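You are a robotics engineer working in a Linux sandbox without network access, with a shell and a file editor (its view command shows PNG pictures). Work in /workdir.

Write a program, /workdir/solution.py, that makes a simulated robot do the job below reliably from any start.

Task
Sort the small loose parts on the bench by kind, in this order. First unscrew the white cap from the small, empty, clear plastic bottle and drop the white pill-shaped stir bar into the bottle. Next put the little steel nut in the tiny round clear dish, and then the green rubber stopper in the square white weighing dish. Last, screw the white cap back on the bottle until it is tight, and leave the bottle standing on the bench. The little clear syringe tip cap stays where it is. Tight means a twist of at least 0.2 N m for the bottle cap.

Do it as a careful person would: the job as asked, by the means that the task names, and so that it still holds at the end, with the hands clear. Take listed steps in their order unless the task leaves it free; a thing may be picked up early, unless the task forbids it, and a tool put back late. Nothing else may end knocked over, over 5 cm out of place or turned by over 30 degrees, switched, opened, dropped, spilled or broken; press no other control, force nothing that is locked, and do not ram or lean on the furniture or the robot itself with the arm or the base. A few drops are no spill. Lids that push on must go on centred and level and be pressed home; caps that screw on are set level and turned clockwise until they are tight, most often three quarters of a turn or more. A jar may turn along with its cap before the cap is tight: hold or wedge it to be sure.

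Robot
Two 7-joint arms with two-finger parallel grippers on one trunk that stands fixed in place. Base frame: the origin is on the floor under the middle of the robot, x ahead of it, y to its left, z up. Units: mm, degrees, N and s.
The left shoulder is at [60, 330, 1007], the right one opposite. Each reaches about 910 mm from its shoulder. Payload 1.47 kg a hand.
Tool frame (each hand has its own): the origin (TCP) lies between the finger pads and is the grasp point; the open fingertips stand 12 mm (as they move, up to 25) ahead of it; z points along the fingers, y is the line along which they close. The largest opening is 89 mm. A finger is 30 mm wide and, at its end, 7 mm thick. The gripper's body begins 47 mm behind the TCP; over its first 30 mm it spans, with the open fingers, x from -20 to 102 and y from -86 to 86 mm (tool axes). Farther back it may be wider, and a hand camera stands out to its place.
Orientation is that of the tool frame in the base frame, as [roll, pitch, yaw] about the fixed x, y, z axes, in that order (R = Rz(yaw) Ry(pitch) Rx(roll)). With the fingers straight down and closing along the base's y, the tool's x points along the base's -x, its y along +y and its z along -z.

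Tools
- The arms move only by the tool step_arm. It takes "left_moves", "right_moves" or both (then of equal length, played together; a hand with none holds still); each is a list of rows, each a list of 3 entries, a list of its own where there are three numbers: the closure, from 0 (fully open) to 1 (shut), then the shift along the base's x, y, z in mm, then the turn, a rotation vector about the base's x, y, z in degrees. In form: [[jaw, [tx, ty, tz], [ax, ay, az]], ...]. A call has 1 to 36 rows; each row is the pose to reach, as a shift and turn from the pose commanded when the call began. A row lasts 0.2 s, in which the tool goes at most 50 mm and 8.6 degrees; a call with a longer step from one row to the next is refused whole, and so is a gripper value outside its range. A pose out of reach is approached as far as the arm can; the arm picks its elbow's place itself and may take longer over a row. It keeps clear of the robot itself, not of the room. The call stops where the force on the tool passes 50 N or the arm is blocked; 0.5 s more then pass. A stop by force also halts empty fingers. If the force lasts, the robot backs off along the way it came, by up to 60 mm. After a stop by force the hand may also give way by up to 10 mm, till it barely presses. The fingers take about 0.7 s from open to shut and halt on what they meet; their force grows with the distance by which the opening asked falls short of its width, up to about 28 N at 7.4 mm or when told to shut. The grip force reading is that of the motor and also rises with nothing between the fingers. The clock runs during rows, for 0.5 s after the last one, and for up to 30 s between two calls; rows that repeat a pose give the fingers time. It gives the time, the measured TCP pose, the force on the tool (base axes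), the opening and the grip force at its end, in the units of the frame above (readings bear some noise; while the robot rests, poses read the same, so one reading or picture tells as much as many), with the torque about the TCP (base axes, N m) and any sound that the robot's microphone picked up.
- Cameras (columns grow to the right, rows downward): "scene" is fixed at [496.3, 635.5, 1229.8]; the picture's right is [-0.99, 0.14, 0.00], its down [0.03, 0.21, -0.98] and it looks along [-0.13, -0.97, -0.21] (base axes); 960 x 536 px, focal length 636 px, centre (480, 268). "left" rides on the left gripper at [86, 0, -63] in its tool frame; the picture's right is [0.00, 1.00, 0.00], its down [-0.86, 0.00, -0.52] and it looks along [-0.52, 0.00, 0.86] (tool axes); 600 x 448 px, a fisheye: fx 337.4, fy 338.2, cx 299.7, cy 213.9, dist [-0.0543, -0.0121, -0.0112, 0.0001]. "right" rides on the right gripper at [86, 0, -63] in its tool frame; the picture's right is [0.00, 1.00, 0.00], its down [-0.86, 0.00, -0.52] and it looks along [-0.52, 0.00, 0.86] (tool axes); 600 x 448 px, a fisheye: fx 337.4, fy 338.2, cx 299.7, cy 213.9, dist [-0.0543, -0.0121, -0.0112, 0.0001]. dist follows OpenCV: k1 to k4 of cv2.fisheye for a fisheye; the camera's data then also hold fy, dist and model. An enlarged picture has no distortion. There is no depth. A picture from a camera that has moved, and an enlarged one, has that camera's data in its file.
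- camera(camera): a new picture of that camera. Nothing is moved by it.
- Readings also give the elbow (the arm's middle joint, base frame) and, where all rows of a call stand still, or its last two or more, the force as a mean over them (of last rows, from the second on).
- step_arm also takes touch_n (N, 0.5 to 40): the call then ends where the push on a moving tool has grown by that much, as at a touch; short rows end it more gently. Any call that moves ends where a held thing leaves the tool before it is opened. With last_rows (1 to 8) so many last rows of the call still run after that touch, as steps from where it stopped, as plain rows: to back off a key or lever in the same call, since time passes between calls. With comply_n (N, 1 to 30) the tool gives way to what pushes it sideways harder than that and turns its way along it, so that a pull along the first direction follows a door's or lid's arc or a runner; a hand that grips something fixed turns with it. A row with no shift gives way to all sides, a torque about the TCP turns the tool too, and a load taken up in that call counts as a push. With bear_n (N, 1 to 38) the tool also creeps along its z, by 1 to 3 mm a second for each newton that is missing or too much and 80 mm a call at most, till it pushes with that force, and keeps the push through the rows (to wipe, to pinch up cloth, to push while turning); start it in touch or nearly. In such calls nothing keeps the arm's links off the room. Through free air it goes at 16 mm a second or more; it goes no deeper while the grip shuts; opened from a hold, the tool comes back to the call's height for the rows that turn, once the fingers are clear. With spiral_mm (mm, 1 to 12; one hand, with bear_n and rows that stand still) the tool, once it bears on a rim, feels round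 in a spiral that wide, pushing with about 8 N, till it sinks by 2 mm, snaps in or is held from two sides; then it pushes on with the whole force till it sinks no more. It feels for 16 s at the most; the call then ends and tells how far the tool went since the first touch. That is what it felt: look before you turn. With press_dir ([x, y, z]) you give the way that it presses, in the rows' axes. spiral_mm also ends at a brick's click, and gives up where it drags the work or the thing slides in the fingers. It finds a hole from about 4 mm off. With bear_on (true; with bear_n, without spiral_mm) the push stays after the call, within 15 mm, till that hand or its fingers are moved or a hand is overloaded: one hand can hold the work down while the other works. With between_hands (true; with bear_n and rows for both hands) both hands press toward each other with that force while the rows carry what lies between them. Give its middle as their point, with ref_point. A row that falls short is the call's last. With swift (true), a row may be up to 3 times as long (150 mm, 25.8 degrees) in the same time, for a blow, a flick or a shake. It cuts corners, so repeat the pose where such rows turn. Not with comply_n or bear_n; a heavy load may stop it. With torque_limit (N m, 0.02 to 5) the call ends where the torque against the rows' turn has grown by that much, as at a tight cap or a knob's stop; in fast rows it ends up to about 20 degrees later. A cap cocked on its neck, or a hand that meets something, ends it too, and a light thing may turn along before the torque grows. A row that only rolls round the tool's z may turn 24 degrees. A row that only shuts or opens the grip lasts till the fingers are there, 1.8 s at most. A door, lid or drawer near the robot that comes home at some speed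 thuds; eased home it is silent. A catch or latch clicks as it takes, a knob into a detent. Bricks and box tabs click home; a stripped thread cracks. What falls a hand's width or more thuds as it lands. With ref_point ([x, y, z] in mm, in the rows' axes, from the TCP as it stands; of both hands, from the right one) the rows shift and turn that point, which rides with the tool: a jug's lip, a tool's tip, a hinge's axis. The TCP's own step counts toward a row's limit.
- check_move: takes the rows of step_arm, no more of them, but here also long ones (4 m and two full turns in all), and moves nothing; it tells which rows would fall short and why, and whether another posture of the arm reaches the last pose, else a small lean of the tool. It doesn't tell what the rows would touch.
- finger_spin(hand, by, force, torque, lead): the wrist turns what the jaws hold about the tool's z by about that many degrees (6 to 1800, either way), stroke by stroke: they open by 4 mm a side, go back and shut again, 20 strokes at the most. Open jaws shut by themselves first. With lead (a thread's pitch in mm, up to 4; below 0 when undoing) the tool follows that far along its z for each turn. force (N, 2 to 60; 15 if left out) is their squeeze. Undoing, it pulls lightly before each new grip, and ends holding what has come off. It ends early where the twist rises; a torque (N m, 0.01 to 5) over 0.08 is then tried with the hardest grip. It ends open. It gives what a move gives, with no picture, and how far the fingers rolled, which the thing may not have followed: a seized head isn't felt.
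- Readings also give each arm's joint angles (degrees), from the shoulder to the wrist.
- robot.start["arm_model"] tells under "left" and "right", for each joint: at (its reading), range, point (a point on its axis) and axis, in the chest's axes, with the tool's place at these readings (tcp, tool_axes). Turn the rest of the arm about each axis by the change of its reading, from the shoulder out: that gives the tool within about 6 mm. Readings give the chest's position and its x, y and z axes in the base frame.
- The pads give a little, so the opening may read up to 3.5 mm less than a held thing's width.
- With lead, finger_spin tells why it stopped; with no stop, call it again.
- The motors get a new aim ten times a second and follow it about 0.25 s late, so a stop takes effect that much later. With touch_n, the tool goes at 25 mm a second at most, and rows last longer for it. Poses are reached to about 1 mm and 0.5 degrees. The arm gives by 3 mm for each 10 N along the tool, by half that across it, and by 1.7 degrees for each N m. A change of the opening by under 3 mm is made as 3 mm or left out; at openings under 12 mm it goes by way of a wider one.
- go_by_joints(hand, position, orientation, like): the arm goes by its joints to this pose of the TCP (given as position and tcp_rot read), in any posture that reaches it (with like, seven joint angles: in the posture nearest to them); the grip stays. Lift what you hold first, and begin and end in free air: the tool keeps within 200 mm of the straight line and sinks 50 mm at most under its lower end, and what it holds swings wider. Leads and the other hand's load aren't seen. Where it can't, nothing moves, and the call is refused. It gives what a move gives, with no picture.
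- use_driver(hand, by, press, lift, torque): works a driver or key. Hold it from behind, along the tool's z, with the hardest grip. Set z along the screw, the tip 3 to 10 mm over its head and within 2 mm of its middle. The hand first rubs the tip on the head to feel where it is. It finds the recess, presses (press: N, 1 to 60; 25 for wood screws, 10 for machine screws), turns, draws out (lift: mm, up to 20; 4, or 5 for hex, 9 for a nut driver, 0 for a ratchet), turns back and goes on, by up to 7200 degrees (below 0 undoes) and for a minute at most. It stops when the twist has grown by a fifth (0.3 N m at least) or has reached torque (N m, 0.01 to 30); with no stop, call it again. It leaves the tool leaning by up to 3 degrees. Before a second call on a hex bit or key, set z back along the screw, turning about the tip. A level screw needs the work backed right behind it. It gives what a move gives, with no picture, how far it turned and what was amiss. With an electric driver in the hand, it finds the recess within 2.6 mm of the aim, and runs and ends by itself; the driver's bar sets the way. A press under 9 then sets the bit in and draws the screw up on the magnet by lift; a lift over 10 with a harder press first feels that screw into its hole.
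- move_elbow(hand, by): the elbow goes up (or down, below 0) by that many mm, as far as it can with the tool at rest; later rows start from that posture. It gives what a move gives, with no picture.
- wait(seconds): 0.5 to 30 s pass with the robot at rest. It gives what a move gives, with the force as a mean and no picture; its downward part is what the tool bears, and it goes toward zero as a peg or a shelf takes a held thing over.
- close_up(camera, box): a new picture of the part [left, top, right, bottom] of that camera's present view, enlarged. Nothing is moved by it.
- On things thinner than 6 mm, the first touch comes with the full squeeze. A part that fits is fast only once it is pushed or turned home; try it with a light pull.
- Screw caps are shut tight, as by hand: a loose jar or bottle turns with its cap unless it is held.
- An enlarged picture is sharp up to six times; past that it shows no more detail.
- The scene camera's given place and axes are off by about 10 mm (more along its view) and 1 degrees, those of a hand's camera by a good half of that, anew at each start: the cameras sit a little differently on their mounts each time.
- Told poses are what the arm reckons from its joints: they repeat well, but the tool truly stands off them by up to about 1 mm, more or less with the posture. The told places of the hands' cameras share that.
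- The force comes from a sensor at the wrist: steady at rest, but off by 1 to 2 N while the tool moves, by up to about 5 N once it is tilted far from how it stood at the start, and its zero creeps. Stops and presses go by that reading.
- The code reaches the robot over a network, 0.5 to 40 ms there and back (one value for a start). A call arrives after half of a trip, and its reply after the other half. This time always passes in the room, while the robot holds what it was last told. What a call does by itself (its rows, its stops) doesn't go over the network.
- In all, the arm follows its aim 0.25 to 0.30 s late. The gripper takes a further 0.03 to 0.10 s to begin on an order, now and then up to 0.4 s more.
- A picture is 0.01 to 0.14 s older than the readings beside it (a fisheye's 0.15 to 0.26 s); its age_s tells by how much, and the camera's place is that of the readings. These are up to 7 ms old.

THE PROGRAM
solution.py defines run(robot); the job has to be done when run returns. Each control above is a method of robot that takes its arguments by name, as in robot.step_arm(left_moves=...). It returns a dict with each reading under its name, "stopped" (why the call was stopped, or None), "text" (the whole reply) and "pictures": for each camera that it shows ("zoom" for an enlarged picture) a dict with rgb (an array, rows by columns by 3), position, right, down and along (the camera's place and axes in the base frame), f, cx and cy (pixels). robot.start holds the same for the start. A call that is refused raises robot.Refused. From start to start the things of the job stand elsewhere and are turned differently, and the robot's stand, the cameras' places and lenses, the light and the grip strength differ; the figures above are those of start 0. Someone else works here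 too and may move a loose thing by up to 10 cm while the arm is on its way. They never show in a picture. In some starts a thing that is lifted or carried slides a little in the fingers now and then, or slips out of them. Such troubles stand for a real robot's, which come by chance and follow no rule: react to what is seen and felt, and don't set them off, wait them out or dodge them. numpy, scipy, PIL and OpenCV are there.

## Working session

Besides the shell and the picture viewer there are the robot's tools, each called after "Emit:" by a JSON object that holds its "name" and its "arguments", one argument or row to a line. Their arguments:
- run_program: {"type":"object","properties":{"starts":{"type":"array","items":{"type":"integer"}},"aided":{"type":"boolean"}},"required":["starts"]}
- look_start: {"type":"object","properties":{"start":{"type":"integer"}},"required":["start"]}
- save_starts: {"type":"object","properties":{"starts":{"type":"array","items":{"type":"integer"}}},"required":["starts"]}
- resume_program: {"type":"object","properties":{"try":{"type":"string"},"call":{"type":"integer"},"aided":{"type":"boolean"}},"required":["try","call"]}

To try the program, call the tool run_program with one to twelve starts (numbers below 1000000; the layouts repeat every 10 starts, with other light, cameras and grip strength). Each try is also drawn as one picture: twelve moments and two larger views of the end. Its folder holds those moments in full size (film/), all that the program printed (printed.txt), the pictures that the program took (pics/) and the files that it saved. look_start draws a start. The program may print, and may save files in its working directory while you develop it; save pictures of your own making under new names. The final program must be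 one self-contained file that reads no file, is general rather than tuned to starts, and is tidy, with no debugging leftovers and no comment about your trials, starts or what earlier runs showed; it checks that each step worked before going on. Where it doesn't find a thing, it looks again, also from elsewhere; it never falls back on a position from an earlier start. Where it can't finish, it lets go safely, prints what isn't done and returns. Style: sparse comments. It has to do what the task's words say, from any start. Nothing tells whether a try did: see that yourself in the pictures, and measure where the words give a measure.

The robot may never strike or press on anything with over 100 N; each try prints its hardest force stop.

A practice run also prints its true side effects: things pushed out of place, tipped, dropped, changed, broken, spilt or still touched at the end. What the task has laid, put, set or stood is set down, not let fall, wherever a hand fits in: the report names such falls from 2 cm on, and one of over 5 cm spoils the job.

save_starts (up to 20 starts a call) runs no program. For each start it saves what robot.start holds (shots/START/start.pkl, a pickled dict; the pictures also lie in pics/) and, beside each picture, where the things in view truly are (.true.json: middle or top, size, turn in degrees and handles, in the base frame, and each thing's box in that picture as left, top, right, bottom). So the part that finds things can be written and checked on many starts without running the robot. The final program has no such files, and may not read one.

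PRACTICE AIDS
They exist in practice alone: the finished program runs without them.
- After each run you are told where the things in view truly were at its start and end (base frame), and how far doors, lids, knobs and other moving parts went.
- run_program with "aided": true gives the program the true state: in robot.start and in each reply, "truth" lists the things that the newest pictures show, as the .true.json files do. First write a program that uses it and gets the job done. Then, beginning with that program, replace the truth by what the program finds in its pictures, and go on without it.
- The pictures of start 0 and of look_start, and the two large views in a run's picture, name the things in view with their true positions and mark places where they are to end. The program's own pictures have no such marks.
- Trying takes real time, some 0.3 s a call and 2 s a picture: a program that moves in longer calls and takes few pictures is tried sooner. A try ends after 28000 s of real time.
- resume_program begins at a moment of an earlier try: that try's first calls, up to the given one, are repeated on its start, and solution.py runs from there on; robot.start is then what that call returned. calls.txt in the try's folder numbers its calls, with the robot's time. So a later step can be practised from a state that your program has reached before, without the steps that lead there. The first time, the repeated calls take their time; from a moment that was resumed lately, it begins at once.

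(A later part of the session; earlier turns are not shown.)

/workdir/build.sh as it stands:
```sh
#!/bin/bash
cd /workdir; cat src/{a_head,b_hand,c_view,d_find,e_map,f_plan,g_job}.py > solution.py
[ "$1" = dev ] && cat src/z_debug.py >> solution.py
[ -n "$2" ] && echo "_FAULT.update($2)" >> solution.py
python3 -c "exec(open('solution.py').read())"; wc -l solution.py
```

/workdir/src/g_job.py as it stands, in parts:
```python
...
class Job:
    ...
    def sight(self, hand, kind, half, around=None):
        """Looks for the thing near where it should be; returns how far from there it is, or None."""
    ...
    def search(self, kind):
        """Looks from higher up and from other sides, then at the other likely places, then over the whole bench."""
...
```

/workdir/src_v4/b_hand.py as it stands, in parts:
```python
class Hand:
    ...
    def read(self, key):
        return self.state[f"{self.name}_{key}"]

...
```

```bash
cd /workdir && cat > t24.py <<'EOF'
import glob,re,numpy as np
n=0;need=0
for f in sorted(glob.glob('runs/0[1-3]*_start*/trace.txt')):
    r=f.split('/')[1]
    if r<'014': continue
    T=open(f).read().split('\n')
    idx=[i for i,l in enumerate(T) if 'sight(r,bottle) half 12' in l]
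    if not idx: continue
    n+=1; i=idx[0]; seg=T[i:i+12]
    if any("'bear_n': 8" in l or 'spiral' in l for l in seg):
        need+=1; P=[(re.search(r'\[([^\]]*)\]',l).group(1), 'spiral' if 'spiral' in l else 'bear' if 'bear_n' in l else 'touch') for l in seg[1:7] if re.search("touch_n|'bear_n': [86]",l)]
        print(r,T[i][25:75],P)
print(n,need)
EOF
python3 t24.py
```

```text
014_start101 f 12 -> moved 0.4 score 0.35 [ 590.8 -174.1] uprig [('590.9, -174.5, 1039.7', 'touch'), ('591.8, -174.2, 1024.9', 'spiral')]
014_start102 f 12 -> moved 1.5 score 0.34 [ 604.6 -109.3] uprig [('604.8, -109.3, 1039.2', 'touch'), ('605.2, -111.8, 1024.5', 'spiral')]
014_start103 f 12 -> moved 2.0 score 0.33 [480.  -56.2] upright [('481.3, -56.1, 1039.5', 'touch'), ('482.3, -55.4, 1024.6', 'spiral')]
014_start105 f 12 -> moved 0.8 score 0.34 [634.6 -87. ] upright [('634.3, -88.0, 1039.9', 'touch'), ('635.5, -86.3, 1025.1', 'spiral')]
015_start106 f 12 -> moved 1.4 score 0.37 [ 554.  -167.1] uprig [('554.3, -166.9, 1039.7', 'touch'), ('555.5, -168.0, 1025.0', 'spiral')]
015_start108 f 12 -> moved 4.6 score 0.35 [ 492.2 -125.2] uprig [('491.8, -125.0, 1039.9', 'touch'), ('494.0, -126.8, 1025.2', 'spiral')]
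015_start112 f 12 -> moved 2.4 score 0.36 [ 604.8 -110.4] uprig [('604.6, -110.4, 1036.0', 'touch'), ('606.1, -112.1, 1021.1', 'spiral')]
015_start113 f 12 -> moved 2.1 score 0.33 [479.2 -59.2] upright [('479.1, -59.3, 1039.5', 'touch'), ('481.4, -59.9, 1025.0', 'spiral')]
015_start114 f 12 -> moved 2.3 score 0.38 [ 549.1 -160.6] uprig [('549.8, -160.6, 1040.1', 'touch'), ('551.6, -161.7, 1025.2', 'spiral')]
017_start120 f 12 -> moved 2.3 score 0.34 [ 449.5 -270. ] uprig [('449.9, -269.6, 1039.9', 'touch'), ('450.3, -271.1, 1025.5', 'spiral')]
020_start109 f 12 -> moved 1.5 score 0.31 [ 434.2 -255.1] uprig [('433.6, -254.7, 1039.6', 'touch'), ('434.3, -253.1, 1024.8', 'spiral')]
020_start121 f 12 -> moved 1.8 score 0.34 [ 587.9 -177.9] uprig [('587.3, -178.1, 1039.8', 'touch'), ('590.0, -178.2, 1024.7', 'spiral')]
020_start122 f 12 -> moved 2.1 score 0.32 [ 604.4 -110.8] uprig [('604.0, -111.1, 1039.4', 'touch'), ('602.6, -111.1, 1024.8', 'spiral')]
020_start123 f 12 -> moved 0.6 score 0.34 [481.4 -58.1] upright [('480.5, -57.7, 1037.0', 'touch'), ('481.2, -56.1, 1022.5', 'spiral')]
020_start125 f 12 -> moved 0.6 score 0.34 [637.1 -87.3] upright [('637.0, -87.2, 1039.2', 'touch'), ('641.9, -83.8, 1024.9', 'spiral')]
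021_start132 f 12 -> moved 1.5 score 0.35 [ 604.9 -110.6] uprig [('605.1, -111.4, 1040.6', 'touch'), ('605.4, -111.2, 1040.5', 'bear'), ('603.5, -116.7, 1040.4', 'spiral')]
021_start133 f 12 -> moved 2.3 score 0.35 [470.3 -66.4] upright [('469.9, -66.2, 1038.6', 'touch'), ('470.6, -65.6, 1038.2', 'bear')]
021_start135 f 12 -> moved 3.2 score 0.35 [635.3 -86. ] upright [('634.8, -86.1, 1039.6', 'touch'), ('635.3, -85.9, 1039.4', 'bear'), ('635.9, -87.6, 1024.8', 'spiral')]
021_start138 f 12 -> moved 1.9 score 0.34 [ 496.  -128.9] uprig [('496.2, -128.5, 1039.6', 'touch'), ('496.8, -128.8, 1025.1', 'bear')]
022_start200 f 12 -> moved 1.4 score 0.32 [ 449.3 -269.5] uprig [('449.4, -269.7, 1040.5', 'touch'), ('449.6, -269.2, 1040.3', 'bear'), ('452.0, -268.9, 1025.8', 'spiral')]
022_start201 f 12 -> moved 0.3 score 0.36 [ 590.9 -179.4] uprig [('590.5, -179.1, 1039.6', 'touch'), ('590.7, -178.9, 1024.7', 'bear')]
022_start203 f 12 -> moved 0.3 score 0.35 [480.4 -59.1] upright [('481.1, -58.8, 1039.7', 'touch'), ('481.4, -58.5, 1024.8', 'bear')]
022_start205 f 12 -> moved 3.5 score 0.38 [633.7 -88.4] upright [('633.1, -89.0, 1040.0', 'touch'), ('633.9, -88.9, 1039.7', 'bear'), ('634.3, -88.8, 1025.1', 'spiral')]
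022_start207 f 12 -> moved 3.1 score 0.33 [ 478.7 -127. ] uprig [('479.1, -126.4, 1040.3', 'touch'), ('479.2, -126.4, 1040.1', 'bear'), ('481.1, -128.9, 1025.2', 'spiral')]
022_start208 f 12 -> moved 1.0 score 0.34 [ 494.9 -125.1] uprig [('494.3, -124.8, 1039.6', 'touch'), ('494.7, -124.6, 1039.4', 'bear'), ('497.8, -126.1, 1025.0', 'spiral')]
022_start209 f 12 -> moved 3.7 score 0.31 [ 434.4 -249.3] uprig [('434.2, -249.2, 1040.4', 'touch'), ('434.5, -249.3, 1040.2', 'bear'), ('435.4, -251.6, 1025.5', 'spiral')]
027_start210 f 12 -> moved 2.2 score 0.33 [ 449.9 -269.3] uprig [('449.3, -270.0, 1039.7', 'touch'), ('449.7, -269.7, 1039.5', 'bear'), ('451.6, -271.1, 1025.0', 'spiral')]
027_start212 f 12 -> moved 1.0 score 0.35 [ 604.8 -112.1] uprig [('604.7, -112.0, 1039.3', 'touch'), ('604.8, -111.7, 1024.8', 'bear')]
027_start214 f 12 -> moved 2.6 score 0.37 [ 548.5 -160.9] uprig [('547.8, -161.1, 1040.0', 'touch'), ('549.1, -160.8, 1039.9', 'bear'), ('550.4, -161.7, 1025.3', 'spiral')]
027_start215 f 12 -> moved 1.5 score 0.37 [634.2 -88.4] upright [('633.2, -88.6, 1039.3', 'touch'), ('634.0, -87.7, 1024.8', 'bear')]
027_start217 f 12 -> moved 1.7 score 0.32 [ 478.5 -130.8] uprig [('479.1, -130.4, 1038.5', 'touch'), ('479.3, -129.8, 1023.7', 'bear')]
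027_start219 f 12 -> moved 1.7 score 0.31 [ 434.4 -253.3] uprig [('434.2, -252.9, 1039.1', 'touch'), ('435.0, -253.1, 1038.7', 'bear'), ('436.9, -252.9, 1024.7', 'spiral')]
027_start224 f 12 -> moved 2.1 score 0.39 [ 549.3 -159.2] uprig [('549.1, -159.2, 1039.7', 'touch'), ('549.5, -159.0, 1039.5', 'bear'), ('547.0, -157.4, 1025.2', 'spiral')]
028_start216 f 12 -> moved 1.2 score 0.37 [ 553.9 -169.4] uprig [('553.6, -169.4, 1039.7', 'touch'), ('553.5, -168.7, 1027.4', 'bear')]
031_start216 f 12 -> moved 0.6 score 0.33 [ 555.9 -168.4] uprig [('555.4, -167.9, 1039.5', 'touch'), ('556.0, -167.5, 1038.8', 'bear'), ('559.9, -164.1, 1024.4', 'spiral')]
032_start230 f 12 -> moved 2.1 score 0.34 [ 449.3 -271.4] uprig [('450.2, -270.9, 1039.8', 'touch'), ('449.7, -271.0, 1034.7', 'bear'), ('449.9, -268.2, 1025.1', 'spiral')]
032_start231 f 12 -> moved 2.5 score 0.30 [ 591.6 -174.9] uprig [('591.5, -175.3, 1039.8', 'touch'), ('591.7, -175.2, 1039.5', 'bear'), ('594.0, -176.8, 1025.3', 'spiral')]
032_start232 f 12 -> moved 2.3 score 0.34 [ 604.5 -109.4] uprig [('604.7, -108.6, 1039.4', 'touch'), ('605.2, -108.6, 1039.2', 'bear'), ('606.3, -110.9, 1024.7', 'spiral')]
032_start234 f 12 -> moved 0.6 score 0.37 [ 549.4 -159.3] uprig [('550.0, -158.5, 1040.2', 'touch'), ('550.1, -158.8, 1040.0', 'bear'), ('552.6, -158.8, 1025.3', 'spiral')]
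032_start236 f 12 -> moved 1.4 score 0.37 [ 551.7 -166.2] uprig [('551.1, -166.6, 1039.4', 'touch'), ('551.3, -166.6, 1039.1', 'bear'), ('553.8, -166.0, 1024.9', 'spiral')]
032_start237 f 12 -> moved 1.4 score 0.34 [ 479.8 -127.2] uprig [('480.2, -127.3, 1039.8', 'touch'), ('480.5, -127.2, 1034.2', 'bear')]
032_start238 f 12 -> moved 2.1 score 0.34 [ 493.7 -125.4] uprig [('493.1, -126.2, 1039.4', 'touch'), ('493.6, -125.9, 1039.2', 'bear'), ('495.5, -127.6, 1024.8', 'spiral')]
032_start239 f 12 -> moved 1.8 score 0.30 [ 434.7 -251.6] uprig [('434.8, -251.2, 1040.1', 'touch'), ('435.2, -251.3, 1039.9', 'bear'), ('436.8, -251.8, 1025.6', 'spiral')]
033_start101 f 12 -> moved 2.8 score 0.33 [ 592.8 -174.7] uprig [('592.6, -174.5, 1039.1', 'touch'), ('592.8, -174.0, 1038.8', 'bear'), ('590.6, -179.2, 1039.0', 'spiral')]
033_start231 f 12 -> moved 2.3 score 0.33 [ 591.2 -175.2] uprig [('591.2, -175.4, 1039.6', 'touch'), ('591.5, -175.3, 1039.4', 'bear'), ('594.1, -176.9, 1025.2', 'spiral')]
033_start233 f 12 -> moved 2.6 score 0.34 [480.  -59.9] upright [('479.9, -60.5, 1039.0', 'touch'), ('480.3, -59.4, 1024.4', 'bear')]
033_start234 f 12 -> moved 1.7 score 0.35 [ 549. -158.] upright [('549.4, -157.4, 1039.3', 'touch'), ('549.8, -157.1, 1039.2', 'bear'), ('551.4, -158.7, 1024.6', 'spiral')]
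64 47
```

```bash
cd /workdir && for f in runs/0{14,15,16,17,19,20,21,22,27,32,33}_start*/trace.txt; do grep -q 'TEST' $f && continue; m=$(grep '^!!!' $f | grep -v SLID | sort | uniq -c | tr -s ' ' | tr '\n' ';' | cut -c1-230); [ -n "$m" ] && echo "$(echo $f | cut -d/ -f2) $m"; done; echo; grep -h 'half 110 -> moved' runs/0{14,15,21,22,27,32,33}_start*/trace.txt | awk '{print $7}' | sort -n | tail -12 | tr '\n' ' '
```

```text
014_start106  6 !!! the fingers missed the bar;
014_start108  6 !!! no steady sight of the dish;
014_start109  1 !!! the nut slipped out;
015_start109  2 !!! the nut slipped out;
015_start113  1 !!! the nut slipped out;
017_start119  7 !!! the cap is out of the left hand's reach; 1 !!! the cap is out of the right hand's reach;
017_start121  7 !!! the nut has moved; 1 !!! the nut slipped out;
019_start109  1 !!! STRESS ask 0 g 10.8 leg 9 dist 49 [578.0, 31.0, 902.0] tilt 0 found err 1; 9 !!! STRESS no slip; 1 !!! the nut slipped out;
019_start110  1 !!! STRESS ask 8 g 10.8 leg 2 dist 84 [602.0, 157.0, 902.0] tilt 0 found err 4; 1 !!! STRESS ask 8 g 10.8 leg 6 dist 51 [526.0, 55.0, 902.0] tilt 0 found err 3; 6 !!! STRESS no slip; 1 !!! the fingers landed on something beside
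019_start113  1 !!! STRESS ask 0 g 12.2 leg 4 dist 77 [653.0, -88.0, 902.0] tilt 180 found err 1; 8 !!! STRESS no slip;
019_start121  1 !!! STRESS ask 0 g 10.8 leg 8 dist 47 [486.0, -175.0, 909.0] tilt 180 found err 2; 6 !!! STRESS no slip; 3 !!! the fingers landed on something beside the nut; 1 !!! the fingers missed the nut; 1 !!! the nut has moved;
020_start125  1 !!! the right hand fell short;
022_start204  16 !!! the right hand fell short;
027_start215  1 !!! the nut slipped out;
027_start216  2 !!! the cap has moved; 1 !!! the cap slipped out; 6 !!! the cap was not seen in its place; 1 !!! the neck is bare;
032_start234  1 !!! unchanged;
033_start101  1 !!! the cap does not sit on the neck; 1 !!! the nut slipped out;

81.3 81.3 81.4 82.9 84.8 85.5 88.5 92.7 94.8 97.1 98.0 142.8 
```

```bash
cd /workdir && for f in runs/0{14,15,21,22,27,32,33}_start*/trace.txt; do grep -q 'TEST shift' $f && continue; grep -H -E 'half (110|40|50) -> (moved [0-9]{2}|NONE)' $f | cut -c6-130; done | head -30; echo; grep -n -B6 -A42 'nut slipped' runs/033_start101/trace.txt | cut -c1-200
```

```text
014_start104/trace.txt:  #8 sight(l,bar) half 110 -> moved 10.6 score 0.60 [729.3  61.4] upright turn 100 err [7.3 5.4]
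014_start106/trace.txt:  #12 sight(r,bar) half 110 -> moved 81.3 score 0.44 [721.1 103.5] upright turn 110 err [2.1 2.5]
014_start109/trace.txt:  #14 sight(l,nut) half 110 -> NONE
027_start216/trace.txt:  #32 sight(r,cap) half 110 -> NONE
027_start216/trace.txt:  #35 sight(r,cap) half 110 -> NONE
027_start216/trace.txt:  #38 sight(r,cap) half 110 -> NONE
027_start216/trace.txt:  #41 sight(r,cap) half 110 -> NONE
027_start216/trace.txt:  #44 sight(r,cap) half 110 -> NONE
027_start216/trace.txt:  #47 sight(r,cap) half 110 -> NONE
027_start216/trace.txt:  #50 sight(r,cap) half 110 -> moved 142.8 score 0.36 [467.6 -58.5] lying turn 0
027_start216/trace.txt:  #52 sight(r,cap) half 110 -> moved 88.5 score 0.39 [477.6  29.5] lying turn -90

105-    106 t182.3 st l [467.6, 344.7, 926.1] az130 ln4 g25.8 F[-0.2, -0.2, 0.2] Tz-0.01   
106-    107 t183.5 st l [467.6, 344.8, 926.2] az130 ln4 g12.2 F[0.1, -0.1, -0.1] Tz0.0   
107-set_down(l,dish)
108-  carry1 50.31258476349395
109-  carry2 None
110-    108 t185.5 st l [471.4, 301.6, 1084.5] az108 ln1 g0.0 F[-0.2, 0.1, -0.5] Tz0.0  stopped in row 7 (left hand): the held thing left the tool; the commanded pose is now the measured one ['heard: 
111:!!! the nut slipped out
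112-recover()
113-    109 t186.9 st l [471.5, 301.4, 1084.5] az108 ln1 g23.9 F[0.0, 0.1, -0.6] Tz-0.01   
114-put(nut,dish)
115-search(nut)
116-    110 t191.0 st l [420.9, 304.4, 1086.3] az-4 ln25 g23.9 F[0.2, -0.2, -0.1] Tz0.0   
117-  #24 sight(l,nut) half 60 -> moved 49.0 score 0.58 [438.4 265.3] upright turn 0
118-    113 t195.6 st l [380.5, 400.1, 1149.3] az-90 ln0 g23.9 F[0.5, -0.6, -0.5] Tz0.0   
119-    114 t198.8 st r [441.4, -210.0, 1085.9] az18 ln25 g21.7 F[-1.3, -0.8, -1.3] Tz0.02   
120-  #25 sight(r,dish) half 45 -> moved 1.0 score 0.80 [ 490.3 -194.3] upright turn 0
121-pick(r,nut)
122-    117 t207.2 st r [435.1, 261.0, 1085.0] az140 ln14 g25.5 F[-0.7, -0.3, 0.1] Tz-0.02   
123-  #26 sight(r,nut) half 110 -> moved 3.2 score 0.62 [438.9 268.5] upright turn 0
124-    120 t213.4 st r [429.8, 273.3, 977.1] az140 ln7 g25.5 F[-0.1, 0.3, -0.4] Tz-0.01 {'touch_n': 8}  
125-  #27 sight(r,nut) half 30 -> moved 0.9 score 0.57 [438.1 268.1] upright turn 0
126-    123 t215.9 st r [430.6, 271.5, 961.1] az140 ln5 g25.5 F[-0.4, -0.2, -0.2] Tz-0.01 {'touch_n': 8}  
127-    124 t218.2 st r [430.9, 272.5, 926.0] az140 ln3 g25.8 F[-0.6, 0.0, 0.4] Tz-0.02 {'touch_n': 2} stopped in row 1 (right hand): the force on the tool changed by as much as was asked; the command
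128-    125 t219.3 st r [431.9, 272.0, 927.1] az140 ln3 g16.7 F[-0.6, -0.3, 0.2] Tz-0.01   
129-    126 t220.3 st r [431.8, 271.9, 926.2] az140 ln3 g16.7 F[-0.9, -0.3, 0.5] Tz-0.01 {'touch_n': 2} stopped in row 1 (right hand): the force on the tool changed by as much as was asked; the comman
130-    127 t221.0 st r [431.7, 272.0, 926.2] az140 ln3 g16.7 F[-0.7, 0.2, -0.2] Tz-0.01   
131-    128 t222.1 st r [431.7, 272.0, 926.1] az140 ln3 g12.2 F[-0.8, -0.1, -0.2] Tz-0.01   
132-set_down(r,dish)
133-  carry1 49.610849613547884
134-  carry2 131.61084961354788
135-    129 t226.5 st r [505.2, -206.8, 974.1] az140 ln0 g12.2 F[-0.5, 0.1, 0.3] Tz0.0   
136-  #28 sight(r,dish) half 110 -> moved 3.0 score 0.61 [ 488.3 -192.1] upright turn 0
137-    132 t228.8 st r [482.6, -186.3, 950.7] az140 ln0 g12.2 F[-0.4, -0.2, -0.1] Tz0.0   
138-    133 t230.0 st r [482.7, -186.7, 933.2] az140 ln0 g12.2 F[-0.6, -0.1, 0.2] Tz0.0 {'touch_n': 2}  
139-    134 t231.2 st r [482.8, -186.7, 933.1] az140 ln0 g20.9 F[-0.6, -0.1, 0.2] Tz0.0   
140-    135 t232.9 st r [482.6, -187.1, 998.3] az140 ln0 g20.9 F[-0.7, 0.0, -0.2] Tz-0.01   
141-    136 t237.8 st r [439.7, -207.0, 1086.1] az18 ln25 g20.9 F[-1.1, -0.3, -1.1] Tz-0.01   
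142-  #29 sight(r,nut) half 45 -> moved 1.8 score 0.61 [ 490.1 -191.9] upright turn 180
143-    139 t240.0 st r [439.5, -207.3, 1086.1] az18 ln25 g20.9 F[-1.4, -0.8, -1.0] Tz0.01   
144-  #30 sight(r,dish) half 45 -> moved 2.5 score 0.82 [ 490.1 -193.9] upright turn 0
145-put(stopper,tray)
146-pick(r,stopper)
147-    142 t242.9 st r [477.4, -117.9, 1085.1] az20 ln0 g43.7 F[-0.9, -0.2, -0.2] Tz-0.02   
148-  #31 sight(r,stopper) half 110 -> moved 1.2 score 0.68 [ 478.  -117.6] upright turn 0
149-    145 t248.2 st r [477.9, -117.5, 995.0] az20 ln0 g43.7 F[-0.5, 0.0, 0.2] Tz-0.01 {'touch_n': 8}  
150-  #32 sight(r,stopper) half 30 -> moved 0.7 score 0.71 [ 478.4 -117.1] upright turn 0
151-    148 t250.5 st r [478.5, -116.9, 980.0] az20 ln0 g43.7 F[-0.6, -0.3, 0.3] Tz-0.01 {'touch_n': 8}  
152-    149 t252.4 st r [478.3, -116.7, 944.7] az20 ln0 g43.7 F[-0.6, -0.2, 0.2] Tz0.0 {'touch_n': 3}  
153-    150 t253.8 st r [478.3, -116.8, 944.8] az20 ln0 g24.7 F[-0.5, -0.3, 0.6] Tz-0.01   
```

```bash
cd /workdir && grep -n -E 'sight\(r,bar|~ magn|missed|front' runs/014_start106/trace.txt | head -24 | cut -c1-190; for r in 015_start106 022_start206; do grep -E 'sight\(.,bar' runs/$r/trace.txt | head -2; done
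```

```text
10:  capped:0.68[ 552. -168.]/0.26 bar:0.65[650.  78.]/0.38 nut:0.64[530. 175.]/0.24 dish:0.76[671. -98.]/0.33 stopper:0.68[504.   8.]/0.34 tray:0.91[ 557. -293.]/0.43 front 460.0 cam [ 3.9 
68:  #8 sight(r,bar) half 110 -> moved 3.2 score 0.64 [652.4  79.1] upright turn 110 err [3.4 1.1]
70:  #9 sight(r,bar) half 30 -> moved 2.8 score 0.46 [649.7  78.2] upright turn 110 err [0.7 0.2]
76:        ~ magnetic stir bar [653.0, 80.0, 904.0] yaw 110.0 tilt 37
77:!!! the fingers missed the bar
81:        ~ magnetic stir bar [643.0, 77.0, 904.0] yaw 110.0 tilt 114
86:  #10 sight(r,bar) half 110 -> moved 4.2 score 0.68 [645.5  77.9] upright turn 110 err [2.5 0.9]
88:  #11 sight(r,bar) half 30 -> moved 2.6 score 0.44 [643.4  79.4] upright turn 110 err [0.4 2.4]
94:        ~ magnetic stir bar [698.0, 97.0, 904.0] yaw 110.0 tilt 30
95:!!! the fingers missed the bar
98:        ~ magnetic stir bar [719.0, 101.0, 904.0] yaw 110.0 tilt 66
104:  #12 sight(r,bar) half 110 -> moved 81.3 score 0.44 [721.1 103.5] upright turn 110 err [2.1 2.5]
106:  #13 sight(r,bar) half 110 -> moved 2.1 score 0.50 [721.8 101.5] upright turn 110 err [2.8 0.5]
108:  #14 sight(r,bar) half 30 -> moved 3.9 score 0.48 [721.2  97.6] upright turn 110 err [ 2.2 -3.4]
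114:!!! the fingers missed the bar
122:  #15 sight(r,bar) half 110 -> moved 4.5 score 0.53 [721.4 102.2] upright turn 110 err [2.4 1.2]
124:  #16 sight(r,bar) half 30 -> moved 3.4 score 0.49 [720.8  98.9] upright turn 110 err [ 1.8 -2.1]
130:!!! the fingers missed the bar
138:  #17 sight(r,bar) half 110 -> moved 3.5 score 0.50 [721.  102.3] upright turn 110 err [2.  1.3]
140:  #18 sight(r,bar) half 30 -> moved 3.9 score 0.48 [721.3  98.4] upright turn 110 err [ 2.3 -2.6]
146:!!! the fingers missed the bar
154:  #19 sight(r,bar) half 110 -> moved 2.5 score 0.44 [722.  100.8] upright turn 110 err [ 3.  -0.2]
156:  #20 sight(r,bar) half 30 -> moved 2.2 score 0.49 [721.4  98.7] upright turn 110 err [ 2.4 -2.3]
162:!!! the fingers missed the bar
  #14 sight(l,bar) half 110 -> moved 1.7 score 0.63 [649.3  76.3] lying turn 110 err [ 0.3 -1.7]
  #15 sight(l,bar) half 30 -> moved 0.6 score 0.65 [649.7  75.9] lying turn 110 err [ 0.7 -2.1]
  #14 sight(l,bar) half 110 -> moved 2.0 score 0.61 [650.   76.4] lying turn 110
  #15 sight(l,bar) half 30 -> moved 0.6 score 0.56 [649.6  76. ] lying turn 110
```

```bash
cd /workdir && ./build.sh && cp solution.py final_v5.py && cp -r src src_v5 && awk 'length>120' solution.py | wc -l && python3 -m pyflakes solution.py 2>&1 | head; grep -n -i -E 'open\(|pickle|truth|debug|start [0-9]' solution.py
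```

```text
1360 solution.py
0
python3.13: No module named pyflakes
```

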